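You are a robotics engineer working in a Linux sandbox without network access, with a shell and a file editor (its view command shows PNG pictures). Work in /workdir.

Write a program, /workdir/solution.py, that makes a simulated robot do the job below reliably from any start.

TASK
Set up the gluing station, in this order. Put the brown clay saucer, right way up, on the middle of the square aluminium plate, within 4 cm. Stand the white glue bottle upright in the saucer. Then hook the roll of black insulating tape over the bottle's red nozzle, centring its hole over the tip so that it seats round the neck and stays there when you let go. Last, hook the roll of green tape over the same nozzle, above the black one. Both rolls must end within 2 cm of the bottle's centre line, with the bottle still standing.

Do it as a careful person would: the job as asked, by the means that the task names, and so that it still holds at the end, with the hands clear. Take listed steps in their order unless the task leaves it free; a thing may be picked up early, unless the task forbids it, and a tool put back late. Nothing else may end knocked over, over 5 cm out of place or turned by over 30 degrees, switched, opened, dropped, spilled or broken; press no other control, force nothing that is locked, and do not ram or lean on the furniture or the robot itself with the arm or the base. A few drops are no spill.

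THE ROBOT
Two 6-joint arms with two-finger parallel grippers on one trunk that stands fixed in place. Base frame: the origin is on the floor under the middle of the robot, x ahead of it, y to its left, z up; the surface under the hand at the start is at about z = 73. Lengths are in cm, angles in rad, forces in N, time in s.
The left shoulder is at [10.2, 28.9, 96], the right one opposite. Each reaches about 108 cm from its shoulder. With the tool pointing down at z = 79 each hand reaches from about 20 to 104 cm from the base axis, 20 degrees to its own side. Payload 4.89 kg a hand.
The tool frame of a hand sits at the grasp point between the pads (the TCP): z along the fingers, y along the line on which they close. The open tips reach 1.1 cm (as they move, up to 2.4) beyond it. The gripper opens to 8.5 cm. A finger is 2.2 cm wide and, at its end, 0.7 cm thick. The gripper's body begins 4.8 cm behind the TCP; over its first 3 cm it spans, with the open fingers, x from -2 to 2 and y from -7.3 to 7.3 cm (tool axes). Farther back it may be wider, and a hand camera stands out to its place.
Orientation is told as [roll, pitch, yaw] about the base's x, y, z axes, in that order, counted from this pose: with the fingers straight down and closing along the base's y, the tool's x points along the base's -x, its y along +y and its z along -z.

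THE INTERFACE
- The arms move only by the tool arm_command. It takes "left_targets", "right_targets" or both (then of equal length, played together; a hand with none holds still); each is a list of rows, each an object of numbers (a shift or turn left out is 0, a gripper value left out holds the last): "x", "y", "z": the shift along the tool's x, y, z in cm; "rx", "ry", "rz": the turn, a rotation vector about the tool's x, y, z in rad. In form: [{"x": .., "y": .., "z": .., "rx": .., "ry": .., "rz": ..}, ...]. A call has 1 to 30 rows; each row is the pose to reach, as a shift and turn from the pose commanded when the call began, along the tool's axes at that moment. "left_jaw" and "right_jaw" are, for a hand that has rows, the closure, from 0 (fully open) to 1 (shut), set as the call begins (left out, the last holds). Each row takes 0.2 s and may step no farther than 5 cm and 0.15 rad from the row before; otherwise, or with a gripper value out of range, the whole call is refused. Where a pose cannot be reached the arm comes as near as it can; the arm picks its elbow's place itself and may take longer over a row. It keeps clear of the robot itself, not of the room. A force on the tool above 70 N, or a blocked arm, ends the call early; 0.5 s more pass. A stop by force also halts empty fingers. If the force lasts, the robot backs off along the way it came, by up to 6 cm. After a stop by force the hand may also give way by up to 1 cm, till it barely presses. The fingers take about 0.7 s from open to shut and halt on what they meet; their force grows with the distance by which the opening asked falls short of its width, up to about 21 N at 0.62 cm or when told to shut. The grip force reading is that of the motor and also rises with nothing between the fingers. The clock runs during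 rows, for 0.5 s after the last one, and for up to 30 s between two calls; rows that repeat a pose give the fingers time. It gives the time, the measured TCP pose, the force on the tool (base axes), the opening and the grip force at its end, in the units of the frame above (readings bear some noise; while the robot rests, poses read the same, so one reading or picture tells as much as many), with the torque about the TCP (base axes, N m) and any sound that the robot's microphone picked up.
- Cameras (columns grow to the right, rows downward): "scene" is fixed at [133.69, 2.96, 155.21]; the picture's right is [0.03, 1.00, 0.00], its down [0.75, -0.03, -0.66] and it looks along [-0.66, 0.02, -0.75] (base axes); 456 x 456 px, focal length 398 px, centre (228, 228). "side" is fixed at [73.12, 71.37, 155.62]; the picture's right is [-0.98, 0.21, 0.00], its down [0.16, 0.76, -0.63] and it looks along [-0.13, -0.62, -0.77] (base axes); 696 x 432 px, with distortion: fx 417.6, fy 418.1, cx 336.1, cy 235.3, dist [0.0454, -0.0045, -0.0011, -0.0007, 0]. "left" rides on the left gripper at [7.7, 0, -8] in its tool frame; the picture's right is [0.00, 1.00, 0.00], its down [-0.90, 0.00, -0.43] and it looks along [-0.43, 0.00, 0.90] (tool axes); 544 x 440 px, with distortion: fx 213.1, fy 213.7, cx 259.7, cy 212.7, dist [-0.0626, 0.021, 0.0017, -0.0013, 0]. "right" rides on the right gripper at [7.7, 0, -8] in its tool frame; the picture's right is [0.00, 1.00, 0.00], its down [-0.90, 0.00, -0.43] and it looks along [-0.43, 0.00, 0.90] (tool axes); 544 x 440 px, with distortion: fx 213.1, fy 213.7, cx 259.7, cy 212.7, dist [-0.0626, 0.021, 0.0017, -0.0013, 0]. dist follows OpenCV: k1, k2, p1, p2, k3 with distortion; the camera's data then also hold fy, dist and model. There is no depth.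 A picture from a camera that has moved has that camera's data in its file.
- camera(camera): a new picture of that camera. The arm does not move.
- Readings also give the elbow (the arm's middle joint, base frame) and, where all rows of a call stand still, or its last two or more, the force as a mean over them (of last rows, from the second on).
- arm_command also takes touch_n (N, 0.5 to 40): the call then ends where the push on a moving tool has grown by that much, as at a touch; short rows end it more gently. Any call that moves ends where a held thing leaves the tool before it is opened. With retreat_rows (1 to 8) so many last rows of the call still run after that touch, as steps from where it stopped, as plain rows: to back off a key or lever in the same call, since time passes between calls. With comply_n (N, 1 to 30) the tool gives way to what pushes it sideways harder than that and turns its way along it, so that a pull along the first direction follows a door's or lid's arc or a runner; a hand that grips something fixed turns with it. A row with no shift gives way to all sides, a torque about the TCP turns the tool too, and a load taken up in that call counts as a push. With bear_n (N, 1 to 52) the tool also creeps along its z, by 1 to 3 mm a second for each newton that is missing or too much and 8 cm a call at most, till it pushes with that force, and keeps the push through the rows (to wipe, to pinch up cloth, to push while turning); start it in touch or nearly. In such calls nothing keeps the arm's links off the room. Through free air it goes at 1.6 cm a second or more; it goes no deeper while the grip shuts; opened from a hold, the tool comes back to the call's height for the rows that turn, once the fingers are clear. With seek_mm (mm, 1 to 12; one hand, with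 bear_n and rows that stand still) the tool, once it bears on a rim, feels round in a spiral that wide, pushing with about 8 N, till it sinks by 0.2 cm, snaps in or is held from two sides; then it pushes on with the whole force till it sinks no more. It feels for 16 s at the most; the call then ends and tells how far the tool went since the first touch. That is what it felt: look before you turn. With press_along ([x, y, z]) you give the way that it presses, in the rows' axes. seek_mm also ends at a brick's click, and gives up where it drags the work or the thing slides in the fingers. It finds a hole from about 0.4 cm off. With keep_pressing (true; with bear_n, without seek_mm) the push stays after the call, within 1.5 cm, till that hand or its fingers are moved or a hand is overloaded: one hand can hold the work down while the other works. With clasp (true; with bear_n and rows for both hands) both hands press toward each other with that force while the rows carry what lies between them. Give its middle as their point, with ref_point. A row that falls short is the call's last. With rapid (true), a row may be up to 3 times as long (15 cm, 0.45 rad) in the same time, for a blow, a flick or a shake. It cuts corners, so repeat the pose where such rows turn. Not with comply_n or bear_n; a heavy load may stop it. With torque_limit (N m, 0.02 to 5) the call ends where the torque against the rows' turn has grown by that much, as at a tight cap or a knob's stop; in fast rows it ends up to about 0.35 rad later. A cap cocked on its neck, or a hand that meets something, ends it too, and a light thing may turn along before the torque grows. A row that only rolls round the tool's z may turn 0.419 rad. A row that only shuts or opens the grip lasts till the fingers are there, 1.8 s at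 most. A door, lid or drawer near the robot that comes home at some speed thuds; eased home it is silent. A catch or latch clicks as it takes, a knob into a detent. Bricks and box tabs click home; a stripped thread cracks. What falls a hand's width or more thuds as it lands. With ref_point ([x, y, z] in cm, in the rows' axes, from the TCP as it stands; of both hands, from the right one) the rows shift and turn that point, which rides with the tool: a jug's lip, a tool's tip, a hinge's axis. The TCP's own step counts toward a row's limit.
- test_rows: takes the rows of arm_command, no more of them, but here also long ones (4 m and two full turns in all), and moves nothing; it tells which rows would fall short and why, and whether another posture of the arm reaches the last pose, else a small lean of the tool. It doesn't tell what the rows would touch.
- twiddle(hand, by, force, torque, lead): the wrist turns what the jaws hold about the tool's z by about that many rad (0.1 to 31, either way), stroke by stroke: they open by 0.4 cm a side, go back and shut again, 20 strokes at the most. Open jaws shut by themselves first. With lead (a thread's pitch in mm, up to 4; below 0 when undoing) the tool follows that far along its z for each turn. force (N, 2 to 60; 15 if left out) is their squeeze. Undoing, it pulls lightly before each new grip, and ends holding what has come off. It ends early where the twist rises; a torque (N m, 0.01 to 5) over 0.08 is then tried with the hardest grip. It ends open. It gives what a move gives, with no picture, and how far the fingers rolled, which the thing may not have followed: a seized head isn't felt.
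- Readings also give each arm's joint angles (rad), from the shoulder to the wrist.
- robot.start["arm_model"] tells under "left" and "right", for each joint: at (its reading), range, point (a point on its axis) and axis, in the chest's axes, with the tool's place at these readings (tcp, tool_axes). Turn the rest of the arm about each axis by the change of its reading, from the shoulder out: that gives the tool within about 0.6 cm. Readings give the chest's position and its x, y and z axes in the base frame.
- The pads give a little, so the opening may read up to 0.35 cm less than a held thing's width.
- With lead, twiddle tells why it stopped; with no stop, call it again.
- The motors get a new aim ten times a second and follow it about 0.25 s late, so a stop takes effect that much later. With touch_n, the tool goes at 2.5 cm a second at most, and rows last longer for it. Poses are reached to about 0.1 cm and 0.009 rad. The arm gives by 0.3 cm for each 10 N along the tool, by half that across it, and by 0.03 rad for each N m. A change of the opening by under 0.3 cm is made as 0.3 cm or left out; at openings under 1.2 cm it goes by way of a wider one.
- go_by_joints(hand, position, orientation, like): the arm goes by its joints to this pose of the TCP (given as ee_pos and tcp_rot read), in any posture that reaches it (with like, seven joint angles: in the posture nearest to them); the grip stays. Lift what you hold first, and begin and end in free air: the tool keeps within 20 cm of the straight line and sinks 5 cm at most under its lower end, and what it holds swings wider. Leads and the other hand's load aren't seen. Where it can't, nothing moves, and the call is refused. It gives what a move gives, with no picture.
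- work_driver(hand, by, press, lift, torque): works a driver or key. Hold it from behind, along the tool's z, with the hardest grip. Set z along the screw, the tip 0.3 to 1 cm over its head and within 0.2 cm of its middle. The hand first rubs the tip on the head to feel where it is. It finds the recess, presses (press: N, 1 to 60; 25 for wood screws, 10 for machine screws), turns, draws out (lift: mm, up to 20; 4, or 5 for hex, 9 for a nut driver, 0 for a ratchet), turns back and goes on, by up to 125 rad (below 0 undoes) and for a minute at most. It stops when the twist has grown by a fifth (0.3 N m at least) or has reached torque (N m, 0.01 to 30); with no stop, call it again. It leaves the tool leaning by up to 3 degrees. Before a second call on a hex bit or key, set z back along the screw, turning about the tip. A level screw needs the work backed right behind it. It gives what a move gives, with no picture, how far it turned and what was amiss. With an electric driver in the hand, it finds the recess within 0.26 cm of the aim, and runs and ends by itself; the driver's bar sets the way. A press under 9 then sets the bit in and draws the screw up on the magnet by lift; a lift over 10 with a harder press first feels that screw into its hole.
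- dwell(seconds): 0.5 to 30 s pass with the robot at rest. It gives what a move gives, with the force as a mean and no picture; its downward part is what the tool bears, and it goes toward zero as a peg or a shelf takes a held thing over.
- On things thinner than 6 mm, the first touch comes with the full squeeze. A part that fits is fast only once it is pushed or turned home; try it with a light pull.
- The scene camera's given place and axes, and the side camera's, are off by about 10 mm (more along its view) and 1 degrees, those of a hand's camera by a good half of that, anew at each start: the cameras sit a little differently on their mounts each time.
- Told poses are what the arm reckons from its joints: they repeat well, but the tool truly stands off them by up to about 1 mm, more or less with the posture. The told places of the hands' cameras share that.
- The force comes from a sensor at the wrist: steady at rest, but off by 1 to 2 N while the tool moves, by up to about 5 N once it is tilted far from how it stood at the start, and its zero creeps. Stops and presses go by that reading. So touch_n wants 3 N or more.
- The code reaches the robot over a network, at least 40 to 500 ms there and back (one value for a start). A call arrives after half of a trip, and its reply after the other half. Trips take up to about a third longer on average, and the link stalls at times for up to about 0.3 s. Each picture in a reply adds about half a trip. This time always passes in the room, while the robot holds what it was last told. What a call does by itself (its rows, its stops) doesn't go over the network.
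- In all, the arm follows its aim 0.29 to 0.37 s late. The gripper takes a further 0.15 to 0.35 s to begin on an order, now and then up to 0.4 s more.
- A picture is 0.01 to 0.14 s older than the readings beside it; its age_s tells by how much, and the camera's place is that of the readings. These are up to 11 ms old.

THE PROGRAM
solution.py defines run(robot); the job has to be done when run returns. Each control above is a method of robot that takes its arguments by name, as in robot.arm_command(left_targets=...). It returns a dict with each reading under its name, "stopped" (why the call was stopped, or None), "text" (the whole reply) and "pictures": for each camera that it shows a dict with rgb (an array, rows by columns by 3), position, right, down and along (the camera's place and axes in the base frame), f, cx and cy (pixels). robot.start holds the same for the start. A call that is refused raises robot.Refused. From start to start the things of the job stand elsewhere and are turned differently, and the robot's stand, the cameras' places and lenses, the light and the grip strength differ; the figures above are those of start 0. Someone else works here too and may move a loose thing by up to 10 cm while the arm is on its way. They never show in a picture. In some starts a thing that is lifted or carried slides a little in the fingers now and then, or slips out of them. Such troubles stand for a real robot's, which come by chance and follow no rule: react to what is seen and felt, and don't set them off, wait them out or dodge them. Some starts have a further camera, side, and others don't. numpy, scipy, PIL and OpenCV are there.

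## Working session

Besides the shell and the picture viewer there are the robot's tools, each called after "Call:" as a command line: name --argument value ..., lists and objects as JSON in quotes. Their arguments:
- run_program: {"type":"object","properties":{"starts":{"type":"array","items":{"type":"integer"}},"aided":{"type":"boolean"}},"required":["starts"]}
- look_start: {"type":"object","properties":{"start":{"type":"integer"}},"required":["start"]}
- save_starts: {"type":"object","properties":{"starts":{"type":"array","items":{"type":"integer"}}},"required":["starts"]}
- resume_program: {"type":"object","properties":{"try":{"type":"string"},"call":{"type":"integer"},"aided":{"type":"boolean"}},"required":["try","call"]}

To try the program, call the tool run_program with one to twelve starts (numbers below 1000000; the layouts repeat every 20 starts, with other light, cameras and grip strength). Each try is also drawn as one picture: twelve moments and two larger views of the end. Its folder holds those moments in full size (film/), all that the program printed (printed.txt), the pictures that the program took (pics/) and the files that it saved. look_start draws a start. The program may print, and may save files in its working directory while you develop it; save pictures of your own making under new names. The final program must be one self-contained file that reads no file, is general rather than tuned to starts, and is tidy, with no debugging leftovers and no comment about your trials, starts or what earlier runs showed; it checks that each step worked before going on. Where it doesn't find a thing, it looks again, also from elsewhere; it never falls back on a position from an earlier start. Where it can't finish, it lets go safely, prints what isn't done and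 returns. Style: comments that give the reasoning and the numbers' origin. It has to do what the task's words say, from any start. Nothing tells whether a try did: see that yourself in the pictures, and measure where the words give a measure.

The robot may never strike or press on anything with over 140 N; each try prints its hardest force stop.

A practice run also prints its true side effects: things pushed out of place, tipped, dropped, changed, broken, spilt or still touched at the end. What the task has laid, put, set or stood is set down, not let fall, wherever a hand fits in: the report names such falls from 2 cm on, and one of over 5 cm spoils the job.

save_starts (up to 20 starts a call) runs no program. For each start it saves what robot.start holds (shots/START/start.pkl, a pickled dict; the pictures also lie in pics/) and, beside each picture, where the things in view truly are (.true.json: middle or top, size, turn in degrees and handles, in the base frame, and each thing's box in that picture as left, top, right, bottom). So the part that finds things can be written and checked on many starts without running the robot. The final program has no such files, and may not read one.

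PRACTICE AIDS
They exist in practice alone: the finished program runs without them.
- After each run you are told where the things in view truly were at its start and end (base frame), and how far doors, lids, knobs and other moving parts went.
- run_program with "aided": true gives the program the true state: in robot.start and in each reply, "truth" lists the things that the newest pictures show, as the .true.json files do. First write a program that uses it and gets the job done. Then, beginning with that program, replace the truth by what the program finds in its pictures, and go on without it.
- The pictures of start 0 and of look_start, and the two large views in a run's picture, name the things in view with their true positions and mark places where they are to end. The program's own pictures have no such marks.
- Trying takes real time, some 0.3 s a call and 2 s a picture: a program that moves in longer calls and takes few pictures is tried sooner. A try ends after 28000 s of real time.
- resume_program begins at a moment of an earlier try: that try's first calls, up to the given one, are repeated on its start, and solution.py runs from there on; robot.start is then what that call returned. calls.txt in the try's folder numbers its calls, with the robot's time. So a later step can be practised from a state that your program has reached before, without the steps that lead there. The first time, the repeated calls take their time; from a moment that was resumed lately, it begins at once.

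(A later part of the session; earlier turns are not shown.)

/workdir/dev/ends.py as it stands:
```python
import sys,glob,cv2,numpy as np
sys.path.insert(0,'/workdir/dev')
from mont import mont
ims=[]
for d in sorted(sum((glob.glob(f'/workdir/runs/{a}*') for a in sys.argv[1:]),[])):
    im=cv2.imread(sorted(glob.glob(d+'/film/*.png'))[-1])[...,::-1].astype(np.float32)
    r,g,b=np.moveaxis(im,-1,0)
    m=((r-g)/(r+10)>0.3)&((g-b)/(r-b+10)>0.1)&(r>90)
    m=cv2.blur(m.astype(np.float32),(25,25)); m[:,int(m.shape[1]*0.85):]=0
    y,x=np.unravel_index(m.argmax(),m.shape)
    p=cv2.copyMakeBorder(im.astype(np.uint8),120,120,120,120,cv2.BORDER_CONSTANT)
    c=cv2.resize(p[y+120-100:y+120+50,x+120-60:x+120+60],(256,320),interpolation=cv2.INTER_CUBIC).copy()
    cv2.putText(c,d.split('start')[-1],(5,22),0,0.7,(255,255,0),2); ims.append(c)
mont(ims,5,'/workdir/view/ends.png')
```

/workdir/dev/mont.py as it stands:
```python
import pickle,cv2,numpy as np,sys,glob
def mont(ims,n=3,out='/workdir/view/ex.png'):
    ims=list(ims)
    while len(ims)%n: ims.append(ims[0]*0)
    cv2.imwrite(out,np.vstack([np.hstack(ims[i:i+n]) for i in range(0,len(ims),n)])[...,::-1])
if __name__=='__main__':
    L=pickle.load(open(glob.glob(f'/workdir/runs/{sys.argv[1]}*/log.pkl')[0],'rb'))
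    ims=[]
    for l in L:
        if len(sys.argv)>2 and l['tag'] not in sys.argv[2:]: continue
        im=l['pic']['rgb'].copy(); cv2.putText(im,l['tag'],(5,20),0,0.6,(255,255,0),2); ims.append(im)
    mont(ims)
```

Call:
run_program --starts '[731240,48221,905562,317783,66104,240985,583306,12447,869928,451669]'

```text
start 731240: the program ran to its end; ended at 344 s after 156 calls; force stops 0; side effects: none; picture: runs/018_start731240/film.png
truly, at the start (base frame, cm): clay saucer middle [78.8, 23.0, 74.2], turned 7.0 degrees; aluminium base plate top [89.1, 0.4, 74.3], turned 0.0 degrees; glue bottle middle [63.3, 36.1, 81.7], turned -119.0 degrees; plant saucer top [78.8, 23.0, 73.5], turned 7.0 degrees; insulating tape middle [62.2, 46.0, 73.9], turned 106.0 degrees; insulating tape middle [75.3, -30.5, 73.9], turned 148.0 degrees; force sensor middle [65.1, -15.4, 75.5], turned 10.0 degrees; adapter flange middle [59.1, -21.6, 74.0], turned 0.0 degrees
truly, at the end (base frame, cm): clay saucer middle [89.0, 0.5, 75.5], turned -14.0 degrees; aluminium base plate top [89.1, 0.4, 74.3], turned 0.0 degrees; glue bottle middle [89.0, 0.5, 83.5], turned -139.0 degrees; plant saucer top [89.0, 0.5, 74.8], turned -14.0 degrees; insulating tape middle [89.0, 0.5, 87.8], turned 62.0 degrees; insulating tape middle [89.0, 0.5, 89.7], turned 178.0 degrees; short wooden stick middle [72.5, -39.7, 73.3], turned to 0.0 degrees (shut 0.0, open 100.0); short wooden stick middle [75.8, -44.8, 73.3], turned to 0.0 degrees (shut 0.0, open 100.0); short wooden stick middle [79.0, -49.8, 73.3], turned -57.0 degrees; adapter flange middle [59.1, -21.6, 74.0], turned 0.0 degrees; thumb nut middle [63.9, -22.6, 73.5], turned 0.0 degrees; short wooden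 stick middle [82.3, -54.8, 73.3], turned to -0.0 degrees (shut 0.0, open 100.0); force sensor middle [65.1, -15.4, 75.5], turned 10.0 degrees; long wooden stick middle [93.5, -72.8, 98.2], turned to -0.0 degrees (shut 0.0, open 100.0); short wooden stick middle [85.5, -59.9, 73.3], turned to -0.0 degrees (shut 0.0, open 100.0); long wooden stick middle [93.5, -72.8, 92.6], turned to -0.0 degrees (shut 0.0, open 100.0)
truly, parts that move: sensor case lid turns from 0 (shut) to 105 (open) degrees: -0 at the start, -0 to -0 on the way, -0 at the end; short wooden stick turns from 0 (shut) to 100 (open) degrees: 0 at the start, 0 to 0 on the way, 0 at the end; short wooden stick turns from 0 (shut) to 100 (open) degrees: 0 at the start, 0 to 0 on the way, 0 at the end; short wooden stick turns from 0 (shut) to 100 (open) degrees: -0 at the start, -0 to -0 on the way, -0 at the end; short wooden stick turns from 0 (shut) to 100 (open) degrees: -0 at the start, -0 to -0 on the way, -0 at the end; vice handle turns from 0 (shut) to 4368 (open) degrees: 708.4 at the start, 708.4 to 708.4 on the way, 708.4 at the end; long wooden stick turns from 0 (shut) to 100 (open) degrees: -0 at the start, -0 to -0 on the way, -0 at the end; long wooden stick turns from 0 (shut) to 100 (open) degrees: -0 at the start, -0 to -0 on the way, -0 at the end
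The green roll: it is not where it was.
The green roll: it slipped out of the fingers.
The green roll: it slipped out of the fingers.
The gluing station is set up.

start 48221: the program ran to its end; ended at 192 s after 104 calls; force stops 0; side effects: none; picture: runs/018_start48221/film.png
truly, at the start (base frame, cm): clay saucer middle [70.0, 3.6, 74.2], turned -40.0 degrees; aluminium base plate top [94.1, 0.4, 74.3], turned 0.0 degrees; glue bottle middle [83.7, 22.0, 81.7], turned -121.0 degrees; plant saucer top [70.0, 3.6, 73.5], turned -40.0 degrees; insulating tape middle [80.1, 37.6, 73.9], turned 14.0 degrees; insulating tape middle [94.1, -42.0, 73.9], turned 174.0 degrees; adapter flange middle [64.1, -21.6, 74.0], turned 0.0 degrees; force sensor middle [70.1, -15.4, 75.5], turned 10.0 degrees; thumb nut middle [68.9, -22.6, 73.5], turned 0.0 degrees; short wooden stick middle [77.5, -39.7, 73.3], turned to 0.0 degrees (shut 0.0, open 100.0); short wooden stick middle [80.8, -44.8, 73.3], turned to 0.0 degrees (shut 0.0, open 100.0)
truly, at the end (base frame, cm): clay saucer middle [94.0, 0.5, 75.5], turned -50.0 degrees; aluminium base plate top [94.1, 0.4, 74.3], turned 0.0 degrees; glue bottle middle [94.0, 0.5, 83.5], turned -132.0 degrees; plant saucer top [94.0, 0.5, 74.8], turned -50.0 degrees; insulating tape middle [94.0, 0.5, 87.8], turned -7.0 degrees; insulating tape middle [94.0, 0.5, 89.7], turned -160.0 degrees; short wooden stick middle [77.5, -39.7, 73.3], turned to 0.0 degrees (shut 0.0, open 100.0); short wooden stick middle [80.8, -44.8, 73.3], turned to 0.0 degrees (shut 0.0, open 100.0); adapter flange middle [64.1, -21.6, 74.0], turned 0.0 degrees; short wooden stick middle [84.0, -49.8, 73.3], turned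 -57.0 degrees; thumb nut middle [68.9, -22.6, 73.5], turned 0.0 degrees; short wooden stick middle [87.3, -54.8, 73.3], turned to -0.0 degrees (shut 0.0, open 100.0); force sensor middle [70.1, -15.4, 75.5], turned 10.0 degrees
truly, parts that move: short wooden stick turns from 0 (shut) to 100 (open) degrees: 0 at the start, 0 to 0 on the way, 0 at the end; short wooden stick turns from 0 (shut) to 100 (open) degrees: 0 at the start, 0 to 0 on the way, 0 at the end; short wooden stick turns from 0 (shut) to 100 (open) degrees: -0 at the start, -0 to -0 on the way, -0 at the end; short wooden stick turns from 0 (shut) to 100 (open) degrees: -0 at the start, -0 to -0 on the way, -0 at the end; long wooden stick turns from 0 (shut) to 100 (open) degrees: 0 at the start, 0 to 0 on the way, 0 at the end; long wooden stick turns from 0 (shut) to 100 (open) degrees: -0 at the start, -0 to -0 on the way, -0 at the end; long wooden stick turns from 0 (shut) to 100 (open) degrees: -0 at the start, -0 to -0 on the way, -0 at the end; long wooden stick turns from 0 (shut) to 100 (open) degrees: -0 at the start, -0 to -0 on the way, -0 at the end
The gluing station is set up.

start 905562: the program ran to its end; ended at 186 s after 92 calls; force stops 0; side effects: none; picture: runs/018_start905562/film.png
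truly, at the start (base frame, cm): clay saucer middle [52.8, 0.2, 74.2], turned 88.0 degrees; aluminium base plate top [84.1, 0.4, 74.3], turned 0.0 degrees; glue bottle middle [75.0, 23.9, 81.7], turned -152.0 degrees; plant saucer top [52.8, 0.2, 73.5], turned 88.0 degrees; insulating tape middle [52.0, 34.8, 73.9], turned 7.0 degrees; insulating tape middle [71.8, -38.0, 73.9], turned 103.0 degrees; force sensor middle [60.1, -15.4, 75.5], turned 10.0 degrees; adapter flange middle [54.1, -21.6, 74.0], turned 0.0 degrees; thumb nut middle [58.9, -22.6, 73.5], turned 0.0 degrees; short wooden stick middle [67.5, -39.7, 73.3], turned to 0.0 degrees (shut 0.0, open 100.0)
truly, at the end (base frame, cm): clay saucer middle [83.9, 0.8, 75.5], turned 164.0 degrees; aluminium base plate top [84.1, 0.4, 74.3], turned 0.0 degrees; glue bottle middle [83.7, 0.8, 83.5], turned -165.0 degrees; plant saucer top [83.9, 0.8, 74.8], turned 164.0 degrees; insulating tape middle [83.7, 0.8, 87.8], turned -23.0 degrees; insulating tape middle [83.8, 0.8, 89.7], turned 128.0 degrees; short wooden stick middle [67.5, -39.7, 73.3], turned to 0.0 degrees (shut 0.0, open 100.0); short wooden stick middle [70.8, -44.8, 73.3], turned to 0.0 degrees (shut 0.0, open 100.0); short wooden stick middle [74.0, -49.8, 73.3], turned -57.0 degrees; short wooden stick middle [77.3, -54.8, 73.3], turned to -0.0 degrees (shut 0.0, open 100.0); long wooden stick middle [88.5, -72.8, 98.2], turned to -0.0 degrees (shut 0.0, open 100.0); thumb nut middle [58.9, -22.6, 73.5], turned 0.0 degrees; adapter flange middle [54.1, -21.6, 74.0], turned 0.0 degrees; short wooden stick middle [80.5, -59.9, 73.3], turned to -0.0 degrees (shut 0.0, open 100.0); long wooden stick middle [88.5, -72.8, 92.6], turned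 to -0.0 degrees (shut 0.0, open 100.0); vice handle middle [80.1, -70.6, 78.0], turned to 708.4 degrees (shut 0.0, open 4368.0)
truly, parts that move: short wooden stick turns from 0 (shut) to 100 (open) degrees: 0 at the start, 0 to 0 on the way, 0 at the end; sensor case lid turns from 0 (shut) to 105 (open) degrees: -0 at the start, -0 to -0 on the way, -0 at the end; short wooden stick turns from 0 (shut) to 100 (open) degrees: 0 at the start, 0 to 0 on the way, 0 at the end; short wooden stick turns from 0 (shut) to 100 (open) degrees: 0 at the start, 0 to 0 on the way, 0 at the end; short wooden stick turns from 0 (shut) to 100 (open) degrees: -0 at the start, -0 to -0 on the way, -0 at the end; short wooden stick turns from 0 (shut) to 100 (open) degrees: -0 at the start, -0 to -0 on the way, -0 at the end; vice handle turns from 0 (shut) to 4368 (open) degrees: 708.4 at the start, 708.4 to 708.4 on the way, 708.4 at the end; long wooden stick turns from 0 (shut) to 100 (open) degrees: -0 at the start, -0 to -0 on the way, -0 at the end
The gluing station is set up.

start 317783: the program ran to its end; ended at 189 s after 104 calls; force stops 0; side effects: none; picture: runs/018_start317783/film.png
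truly, at the start (base frame, cm): clay saucer middle [65.5, 11.6, 74.2], turned 38.0 degrees; aluminium base plate top [94.1, 5.4, 74.3], turned 0.0 degrees; glue bottle middle [84.9, 35.3, 81.7], turned -70.0 degrees; plant saucer top [65.5, 11.6, 73.5], turned 38.0 degrees; insulating tape middle [77.7, 44.8, 73.9], turned 44.0 degrees; insulating tape middle [65.5, -34.1, 73.9], turned -17.0 degrees; adapter flange middle [64.1, -16.6, 74.0], turned 0.0 degrees; force sensor middle [70.1, -10.4, 75.5], turned 10.0 degrees; thumb nut middle [68.9, -17.6, 73.5], turned 0.0 degrees
truly, at the end (base frame, cm): clay saucer middle [94.0, 5.8, 75.5], turned 5.0 degrees; aluminium base plate top [94.1, 5.4, 74.3], turned 0.0 degrees; glue bottle middle [94.0, 5.8, 83.5], turned -87.0 degrees; plant saucer top [94.0, 5.8, 74.8], turned 5.0 degrees; insulating tape middle [94.0, 5.8, 87.8], turned 9.0 degrees; insulating tape middle [94.0, 5.8, 89.7], turned 4.0 degrees; short wooden stick middle [77.5, -34.7, 73.3], turned to 0.0 degrees (shut 0.0, open 100.0); short wooden stick middle [80.8, -39.8, 73.3], turned to 0.0 degrees (shut 0.0, open 100.0); short wooden stick middle [84.0, -44.8, 73.3], turned -57.0 degrees; short wooden stick middle [87.3, -49.8, 73.3], turned to -0.0 degrees (shut 0.0, open 100.0); adapter flange middle [64.1, -16.6, 74.0], turned 0.0 degrees; thumb nut middle [68.9, -17.6, 73.5], turned 0.0 degrees; long wooden stick middle [98.5, -67.8, 103.8], turned 0.0 degrees
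truly, parts that move: short wooden stick turns from 0 (shut) to 100 (open) degrees: 0 at the start, 0 to 0 on the way, 0 at the end; short wooden stick turns from 0 (shut) to 100 (open) degrees: 0 at the start, 0 to 0 on the way, 0 at the end; short wooden stick turns from 0 (shut) to 100 (open) degrees: -0 at the start, -0 to -0 on the way, -0 at the end; short wooden stick turns from 0 (shut) to 100 (open) degrees: -0 at the start, -0 to -0 on the way, -0 at the end; long wooden stick turns from 0 (shut) to 100 (open) degrees: -0 at the start, -0 to -0 on the way, -0 at the end; short wooden stick turns from 0 (shut) to 100 (open) degrees: 0 at the start, 0 to 0 on the way, 0 at the end; sensor case lid turns from 0 (shut) to 105 (open) degrees: -0 at the start, -0 to -0 on the way, -0 at the end; vice handle turns from 0 (shut) to 4368 (open) degrees: 708.4 at the start, 708.4 to 708.4 on the way, 708.4 at the end
The gluing station is set up.

start 66104: the program ran to its end; ended at 170 s after 95 calls; force stops 0; side effects: none; picture: runs/018_start66104/film.png
truly, at the start (base frame, cm): clay saucer middle [74.0, 11.3, 74.2], turned 11.0 degrees; aluminium base plate top [94.1, 5.4, 74.3], turned 0.0 degrees; glue bottle middle [93.7, 28.9, 81.7], turned 105.0 degrees; plant saucer top [74.0, 11.3, 73.5], turned 11.0 degrees; insulating tape middle [72.8, 38.0, 73.9], turned -22.0 degrees; insulating tape middle [73.0, -31.0, 73.9], turned 133.0 degrees; adapter flange middle [64.1, -16.6, 74.0], turned 0.0 degrees; force sensor middle [70.1, -10.4, 75.5], turned 10.0 degrees; thumb nut middle [68.9, -17.6, 73.5], turned 0.0 degrees
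truly, at the end (base frame, cm): clay saucer middle [94.2, 5.6, 75.5], turned 15.0 degrees; aluminium base plate top [94.1, 5.4, 74.3], turned 0.0 degrees; glue bottle middle [94.3, 5.4, 83.5], turned 92.0 degrees; plant saucer top [94.2, 5.6, 74.8], turned 15.0 degrees; insulating tape middle [94.3, 5.4, 87.8], turned -40.0 degrees; insulating tape middle [94.3, 5.4, 89.7], turned 153.0 degrees; short wooden stick middle [77.7, -34.8, 73.3], turned to 0.0 degrees (shut 0.0, open 100.0); short wooden stick middle [80.9, -39.8, 73.3], turned to 0.0 degrees (shut 0.0, open 100.0); short wooden stick middle [84.1, -44.9, 73.3], turned -57.0 degrees; short wooden stick middle [87.4, -49.9, 73.3], turned to -0.0 degrees (shut 0.0, open 100.0); adapter flange middle [64.1, -16.6, 74.0], turned 0.0 degrees; thumb nut middle [68.9, -17.6, 73.5], turned 0.0 degrees; long wooden stick middle [98.5, -67.8, 103.8], turned 0.0 degrees
truly, parts that move: short wooden stick turns from 0 (shut) to 100 (open) degrees: 0 at the start, 0 to 0 on the way, 0 at the end; short wooden stick turns from 0 (shut) to 100 (open) degrees: 0 at the start, 0 to 0 on the way, 0 at the end; short wooden stick turns from 0 (shut) to 100 (open) degrees: -0 at the start, -0 to -0 on the way, -0 at the end; short wooden stick turns from 0 (shut) to 100 (open) degrees: -0 at the start, -0 to -0 on the way, -0 at the end; vice handle turns from 0 (shut) to 4368 (open) degrees: 708.4 at the start, 708.4 to 708.4 on the way, 708.4 at the end; long wooden stick turns from 0 (shut) to 100 (open) degrees: -0 at the start, -0 to -0 on the way, -0 at the end; sensor case lid turns from 0 (shut) to 105 (open) degrees: -0 at the start, -0 to -0 on the way, -0 at the end; vice jaw slides from 0 (shut) to 36 (open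) mm: 5.9 at the start, 5.9 to 5.9 on the way, 5.9 at the end
The gluing station is set up.

start 240985: the program ran to its end; ended at 215 s after 122 calls; force stops 0; side effects: none; picture: runs/018_start240985/film.png
truly, at the start (base frame, cm): clay saucer middle [72.9, 1.2, 74.2], turned -161.0 degrees; aluminium base plate top [94.1, 0.4, 74.3], turned 0.0 degrees; glue bottle middle [97.4, 44.4, 81.7], turned 8.0 degrees; plant saucer top [72.9, 1.2, 73.5], turned -161.0 degrees; insulating tape middle [72.4, 29.4, 73.9], turned 144.0 degrees; insulating tape middle [100.3, -35.7, 73.9], turned 68.0 degrees; adapter flange middle [64.1, -21.6, 74.0], turned 0.0 degrees; force sensor middle [70.1, -15.4, 75.5], turned 10.0 degrees; thumb nut middle [68.9, -22.6, 73.5], turned 0.0 degrees
truly, at the end (base frame, cm): clay saucer middle [93.9, 0.6, 75.5], turned 175.0 degrees; aluminium base plate top [94.1, 0.4, 74.3], turned 0.0 degrees; glue bottle middle [93.8, 0.9, 83.5], turned -18.0 degrees; plant saucer top [93.9, 0.6, 74.8], turned 175.0 degrees; insulating tape middle [93.8, 0.9, 87.8], turned 129.0 degrees; insulating tape middle [93.8, 0.9, 89.7], turned 91.0 degrees; short wooden stick middle [77.5, -39.7, 73.3], turned to 0.0 degrees (shut 0.0, open 100.0); short wooden stick middle [80.8, -44.8, 73.3], turned to 0.0 degrees (shut 0.0, open 100.0); adapter flange middle [64.1, -21.6, 74.0], turned 0.0 degrees; thumb nut middle [68.9, -22.6, 73.5], turned 0.0 degrees; short wooden stick middle [84.0, -49.8, 73.3], turned -57.0 degrees; short wooden stick middle [87.3, -54.8, 73.3], turned to -0.0 degrees (shut 0.0, open 100.0); force sensor middle [70.1, -15.4, 75.5], turned 10.0 degrees
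truly, parts that move: short wooden stick turns from 0 (shut) to 100 (open) degrees: 0 at the start, 0 to 0 on the way, 0 at the end; short wooden stick turns from 0 (shut) to 100 (open) degrees: 0 at the start, 0 to 0 on the way, 0 at the end; short wooden stick turns from 0 (shut) to 100 (open) degrees: -0 at the start, -0 to -0 on the way, -0 at the end; short wooden stick turns from 0 (shut) to 100 (open) degrees: -0 at the start, -0 to -0 on the way, -0 at the end; sensor case lid turns from 0 (shut) to 105 (open) degrees: -0 at the start, -0 to -0 on the way, -0 at the end; long wooden stick turns from 0 (shut) to 100 (open) degrees: -0 at the start, -0 to -0 on the way, -0 at the end; long wooden stick turns from 0 (shut) to 100 (open) degrees: -0 at the start, -0 to -0 on the way, -0 at the end; vice jaw slides from 0 (shut) to 36 (open) mm: 5.9 at the start, 5.9 to 5.9 on the way, 5.9 at the end
The glue bottle: it slipped out of the fingers.
The gluing station is set up.

start 583306: the program ran to its end; ended at 209 s after 96 calls; force stops 0; side effects: none; picture: runs/018_start583306/film.png
truly, at the start (base frame, cm): clay saucer middle [62.6, -5.0, 74.2], turned 3.0 degrees; aluminium base plate top [84.1, -4.6, 74.3], turned 0.0 degrees; glue bottle middle [59.5, 37.6, 81.7], turned -63.0 degrees; plant saucer top [62.6, -5.0, 73.5], turned 3.0 degrees; insulating tape middle [76.4, 40.4, 73.9], turned -122.0 degrees; insulating tape middle [83.0, -37.3, 73.9], turned 31.0 degrees; force sensor middle [60.1, -20.4, 75.5], turned 10.0 degrees; adapter flange middle [54.1, -26.6, 74.0], turned 0.0 degrees; thumb nut middle [58.9, -27.6, 73.5], turned 0.0 degrees
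truly, at the end (base frame, cm): clay saucer middle [83.9, -4.6, 75.5], turned 8.0 degrees; aluminium base plate top [84.1, -4.6, 74.3], turned 0.0 degrees; glue bottle middle [83.9, -4.6, 83.5], turned -89.0 degrees; plant saucer top [83.9, -4.6, 74.8], turned 8.0 degrees; insulating tape middle [83.9, -4.5, 87.8], turned -154.0 degrees; insulating tape middle [83.9, -4.6, 89.7], turned 74.0 degrees; short wooden stick middle [67.5, -44.7, 73.3], turned to 0.0 degrees (shut 0.0, open 100.0); short wooden stick middle [70.8, -49.8, 73.3], turned to 0.0 degrees (shut 0.0, open 100.0); short wooden stick middle [74.0, -54.8, 73.3], turned -57.0 degrees; thumb nut middle [58.9, -27.6, 73.5], turned 0.0 degrees; adapter flange middle [54.1, -26.6, 74.0], turned 0.0 degrees; force sensor middle [60.1, -20.4, 75.5], turned 10.0 degrees; short wooden stick middle [77.3, -59.8, 73.3], turned to -0.0 degrees (shut 0.0, open 100.0); long wooden stick middle [88.5, -77.8, 103.8], turned 0.0 degrees; short wooden stick middle [80.5, -64.9, 73.3], turned to -0.0 degrees (shut 0.0, open 100.0); long wooden stick middle [88.5, -77.8, 98.2], turned to -0.0 degrees (shut 0.0, open 100.0)
truly, parts that move: sensor case lid turns from 0 (shut) to 105 (open) degrees: -0 at the start, -0 to -0 on the way, -0 at the end; short wooden stick turns from 0 (shut) to 100 (open) degrees: 0 at the start, 0 to 0 on the way, 0 at the end; short wooden stick turns from 0 (shut) to 100 (open) degrees: 0 at the start, 0 to 0 on the way, 0 at the end; short wooden stick turns from 0 (shut) to 100 (open) degrees: -0 at the start, -0 to -0 on the way, -0 at the end; short wooden stick turns from 0 (shut) to 100 (open) degrees: -0 at the start, -0 to -0 on the way, -0 at the end; long wooden stick turns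 from 0 (shut) to 100 (open) degrees: -0 at the start, -0 to -0 on the way, -0 at the end
The gluing station is set up.

start 12447: the program ran to its end; ended at 305 s after 163 calls; force stops 0; side effects: none; picture: runs/018_start12447/film.png
truly, at the start (base frame, cm): clay saucer middle [66.2, 26.2, 74.2], turned 7.0 degrees; aluminium base plate top [89.1, -4.6, 74.3], turned 0.0 degrees; glue bottle middle [94.0, 42.7, 81.7], turned -65.0 degrees; plant saucer top [66.2, 26.2, 73.5], turned 7.0 degrees; insulating tape middle [73.5, 41.2, 73.9], turned -44.0 degrees; insulating tape middle [68.2, -8.0, 73.9], turned -37.0 degrees
truly, at the end (base frame, cm): clay saucer middle [88.8, -4.6, 75.5], turned -8.0 degrees; aluminium base plate top [89.1, -4.6, 74.3], turned 0.0 degrees; glue bottle middle [88.7, -4.8, 83.5], turned -39.0 degrees; plant saucer top [88.8, -4.6, 74.8], turned -8.0 degrees; insulating tape middle [88.6, -4.8, 87.8], turned -71.0 degrees; insulating tape middle [88.7, -4.9, 89.7], turned -35.0 degrees; short wooden stick middle [72.5, -44.7, 73.3], turned to 0.0 degrees (shut 0.0, open 100.0); short wooden stick middle [75.8, -49.8, 73.3], turned to 0.0 degrees (shut 0.0, open 100.0); adapter flange middle [59.1, -26.6, 74.0], turned 0.0 degrees; thumb nut middle [63.9, -27.6, 73.5], turned 0.0 degrees; short wooden stick middle [79.0, -54.8, 73.3], turned -57.0 degrees; force sensor middle [65.1, -20.4, 75.5], turned 10.0 degrees; short wooden stick middle [82.3, -59.8, 73.3], turned to -0.0 degrees (shut 0.0, open 100.0)
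truly, parts that move: sensor case lid turns from 0 (shut) to 105 (open) degrees: -0 at the start, -0 to -0 on the way, -0 at the end; short wooden stick turns from 0 (shut) to 100 (open) degrees: 0 at the start, 0 to 0 on the way, 0 at the end; short wooden stick turns from 0 (shut) to 100 (open) degrees: 0 at the start, 0 to 0 on the way, 0 at the end; short wooden stick turns from 0 (shut) to 100 (open) degrees: -0 at the start, -0 to -0 on the way, -0 at the end; short wooden stick turns from 0 (shut) to 100 (open) degrees: -0 at the start, -0 to -0 on the way, -0 at the end
The glue bottle: it slipped out of the fingers.
The green roll: it slipped out of the fingers.
The gluing station is set up.

start 869928: the program ran to its end; ended at 207 s after 109 calls; force stops 0; side effects: none; picture: runs/018_start869928/film.png
truly, at the start (base frame, cm): clay saucer middle [58.3, 5.6, 74.2], turned 105.0 degrees; aluminium base plate top [84.1, 0.4, 74.3], turned 0.0 degrees; glue bottle middle [74.2, 23.1, 81.7], turned -160.0 degrees; plant saucer top [58.3, 5.6, 73.5], turned 105.0 degrees; insulating tape middle [58.4, 33.6, 73.9], turned -178.0 degrees; insulating tape middle [73.8, -20.5, 73.9], turned -2.0 degrees; force sensor middle [60.1, -15.4, 75.5], turned 10.0 degrees; adapter flange middle [54.1, -21.6, 74.0], turned 0.0 degrees; thumb nut middle [58.9, -22.6, 73.5], turned 0.0 degrees
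truly, at the end (base frame, cm): clay saucer middle [84.2, 0.6, 75.5], turned 68.0 degrees; aluminium base plate top [84.1, 0.4, 74.3], turned 0.0 degrees; glue bottle middle [84.2, 0.6, 83.5], turned -170.0 degrees; plant saucer top [84.2, 0.6, 74.8], turned 68.0 degrees; insulating tape middle [84.2, 0.6, 87.8], turned 148.0 degrees; insulating tape middle [84.2, 0.7, 89.7], turned -24.0 degrees; short wooden stick middle [67.5, -39.7, 73.3], turned to 0.0 degrees (shut 0.0, open 100.0); short wooden stick middle [70.8, -44.8, 73.3], turned to 0.0 degrees (shut 0.0, open 100.0); short wooden stick middle [74.0, -49.8, 73.3], turned -57.0 degrees; short wooden stick middle [77.3, -54.8, 73.3], turned to -0.0 degrees (shut 0.0, open 100.0); long wooden stick middle [88.5, -72.8, 98.2], turned to -0.0 degrees (shut 0.0, open 100.0); thumb nut middle [58.9, -22.6, 73.5], turned 0.0 degrees; adapter flange middle [54.1, -21.6, 74.0], turned 0.0 degrees; short wooden stick middle [80.5, -59.9, 73.3], turned to -0.0 degrees (shut 0.0, open 100.0); long wooden stick middle [88.5, -72.8, 92.6], turned to -0.0 degrees (shut 0.0, open 100.0); vice handle middle [80.1, -70.6, 78.0], turned to 708.4 degrees (shut 0.0, open 4368.0)
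truly, parts that move: sensor case lid turns from 0 (shut) to 105 (open) degrees: -0 at the start, -0 to -0 on the way, -0 at the end; short wooden stick turns from 0 (shut) to 100 (open) degrees: 0 at the start, 0 to 0 on the way, 0 at the end; short wooden stick turns from 0 (shut) to 100 (open) degrees: 0 at the start, 0 to 0 on the way, 0 at the end; short wooden stick turns from 0 (shut) to 100 (open) degrees: -0 at the start, -0 to -0 on the way, -0 at the end; short wooden stick turns from 0 (shut) to 100 (open) degrees: -0 at the start, -0 to -0 on the way, -0 at the end; vice handle turns from 0 (shut) to 4368 (open) degrees: 708.4 at the start, 708.4 to 708.4 on the way, 708.4 at the end; long wooden stick turns from 0 (shut) to 100 (open) degrees: -0 at the start, -0 to -0 on the way, -0 at the end; long wooden stick turns from 0 (shut) to 100 (open) degrees: -0 at the start, -0 to -0 on the way, -0 at the end
The black roll: it is not where it was.
The gluing station is set up.

start 451669: the program ran to its end; ended at 293 s after 148 calls; force stops 0; side effects: none; picture: runs/018_start451669/film.png
truly, at the start (base frame, cm): clay saucer middle [63.2, 10.3, 74.2], turned -42.0 degrees; aluminium base plate top [89.1, 0.4, 74.3], turned 0.0 degrees; glue bottle middle [75.9, 37.3, 81.7], turned 98.0 degrees; plant saucer top [63.2, 10.3, 73.5], turned -42.0 degrees; insulating tape middle [69.6, 54.5, 73.9], turned 143.0 degrees; insulating tape middle [76.3, -23.2, 73.9], turned -75.0 degrees; force sensor middle [65.1, -15.4, 75.5], turned 10.0 degrees; adapter flange middle [59.1, -21.6, 74.0], turned 0.0 degrees
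truly, at the end (base frame, cm): clay saucer middle [88.9, 0.0, 75.5], turned -50.0 degrees; aluminium base plate top [89.1, 0.4, 74.3], turned 0.0 degrees; glue bottle middle [88.9, 0.0, 83.5], turned 74.0 degrees; plant saucer top [88.9, 0.0, 74.8], turned -50.0 degrees; insulating tape middle [88.9, 0.0, 87.8], turned 118.0 degrees; insulating tape middle [88.9, -0.1, 89.7], turned -93.0 degrees; short wooden stick middle [72.5, -39.7, 73.3], turned to 0.0 degrees (shut 0.0, open 100.0); short wooden stick middle [75.8, -44.8, 73.3], turned to 0.0 degrees (shut 0.0, open 100.0); short wooden stick middle [79.0, -49.8, 73.3], turned -57.0 degrees; adapter flange middle [59.1, -21.6, 74.0], turned 0.0 degrees; thumb nut middle [63.9, -22.6, 73.5], turned 0.0 degrees; short wooden stick middle [82.3, -54.8, 73.3], turned to -0.0 degrees (shut 0.0, open 100.0); long wooden stick middle [93.5, -72.8, 103.8], turned 0.0 degrees; long wooden stick middle [93.5, -72.8, 109.4], turned to 0.0 degrees (shut 0.0, open 100.0); force sensor middle [65.1, -15.4, 75.5], turned 10.0 degrees; long wooden stick middle [93.5, -72.8, 98.2], turned to -0.0 degrees (shut 0.0, open 100.0)
truly, parts that move: sensor case lid turns from 0 (shut) to 105 (open) degrees: -0 at the start, -0 to -0 on the way, -0 at the end; short wooden stick turns from 0 (shut) to 100 (open) degrees: 0 at the start, 0 to 0 on the way, 0 at the end; short wooden stick turns from 0 (shut) to 100 (open) degrees: 0 at the start, 0 to 0 on the way, 0 at the end; short wooden stick turns from 0 (shut) to 100 (open) degrees: -0 at the start, -0 to -0 on the way, -0 at the end; short wooden stick turns from 0 (shut) to 100 (open) degrees: -0 at the start, -0 to -0 on the way, -0 at the end; long wooden stick turns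 from 0 (shut) to 100 (open) degrees: 0 at the start, 0 to 0 on the way, 0 at the end; long wooden stick turns from 0 (shut) to 100 (open) degrees: -0 at the start, -0 to -0 on the way, -0 at the end
The black roll: it slipped out of the fingers.
The black roll: it slipped out of the fingers.
The gluing station is set up.
```

View /workdir/runs/018_start731240/film.png

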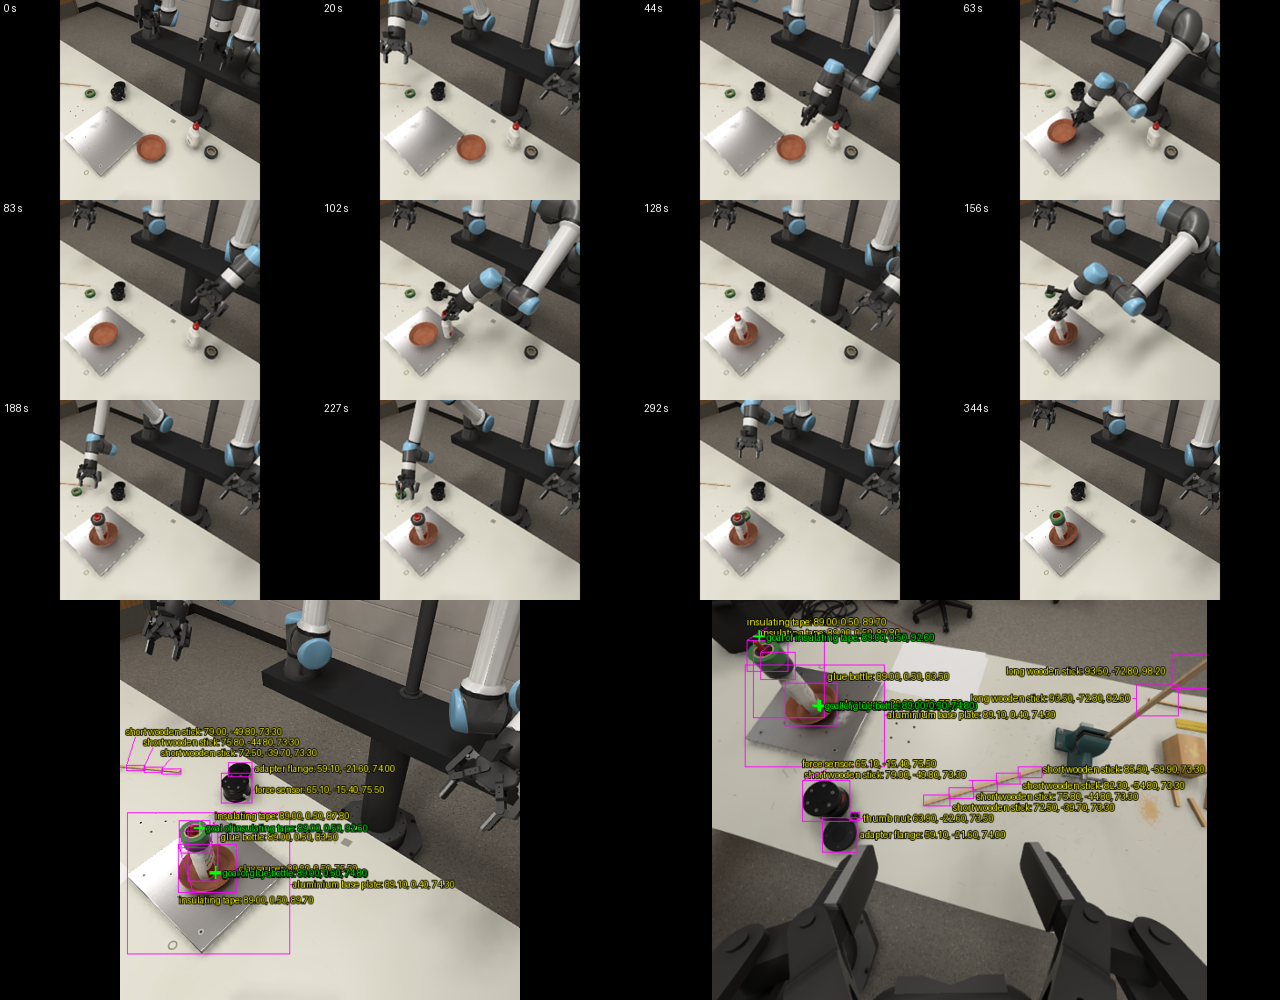

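View /workdir/runs/018_start12447/film.png

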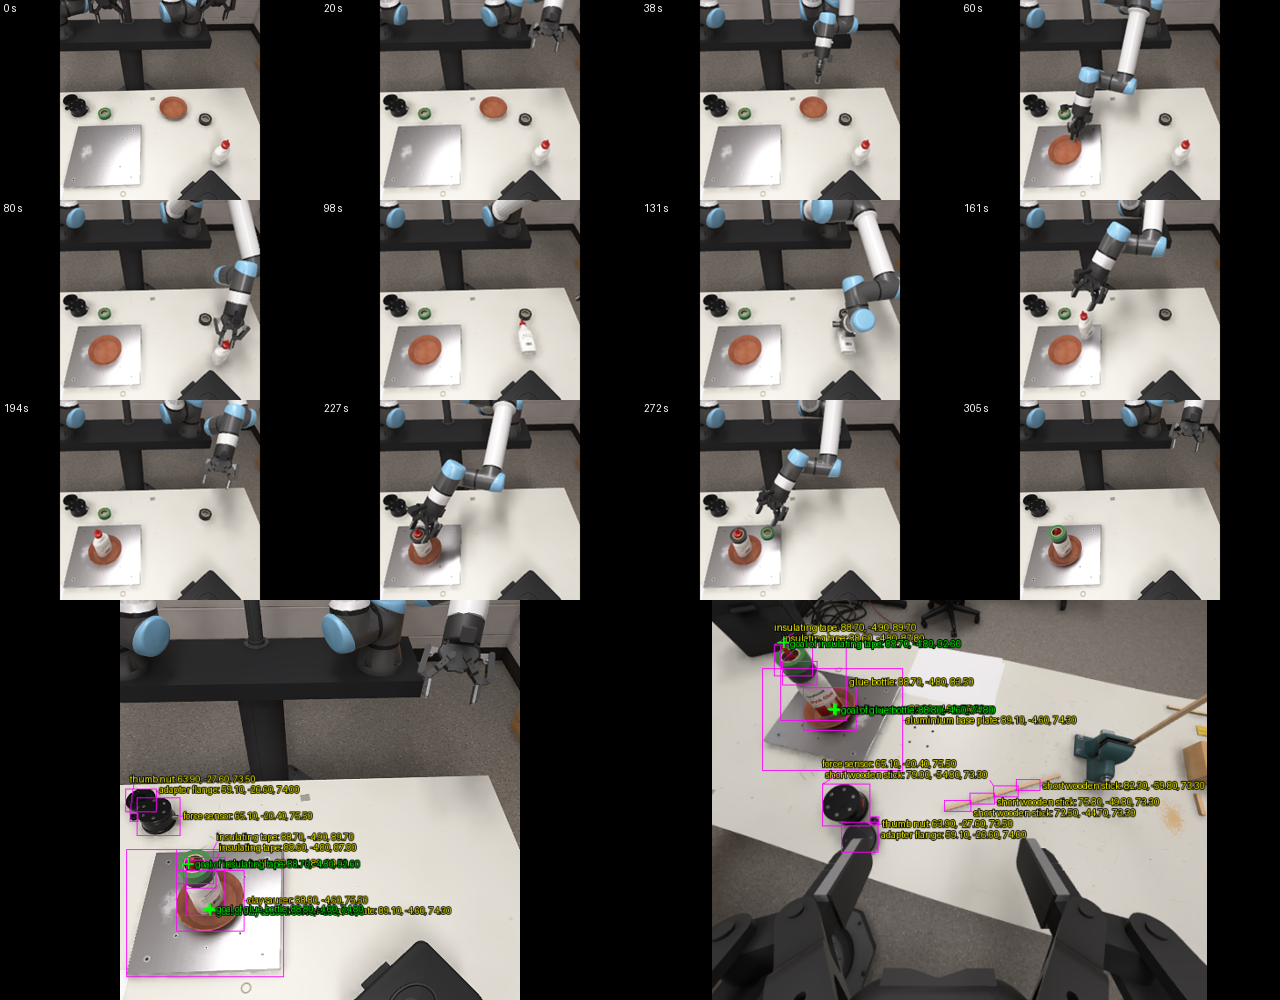

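```bash
cd /workdir; sed -i 's/m\[:,int(m.shape\[1\]\*0.85):\]=0/m[:,int(m.shape[1]*0.85):]=0; m[:int(m.shape[0]*0.3)]=0/' dev/ends.py; python3 dev/ends.py 018 2>/dev/null
```

```text
(no output)
```

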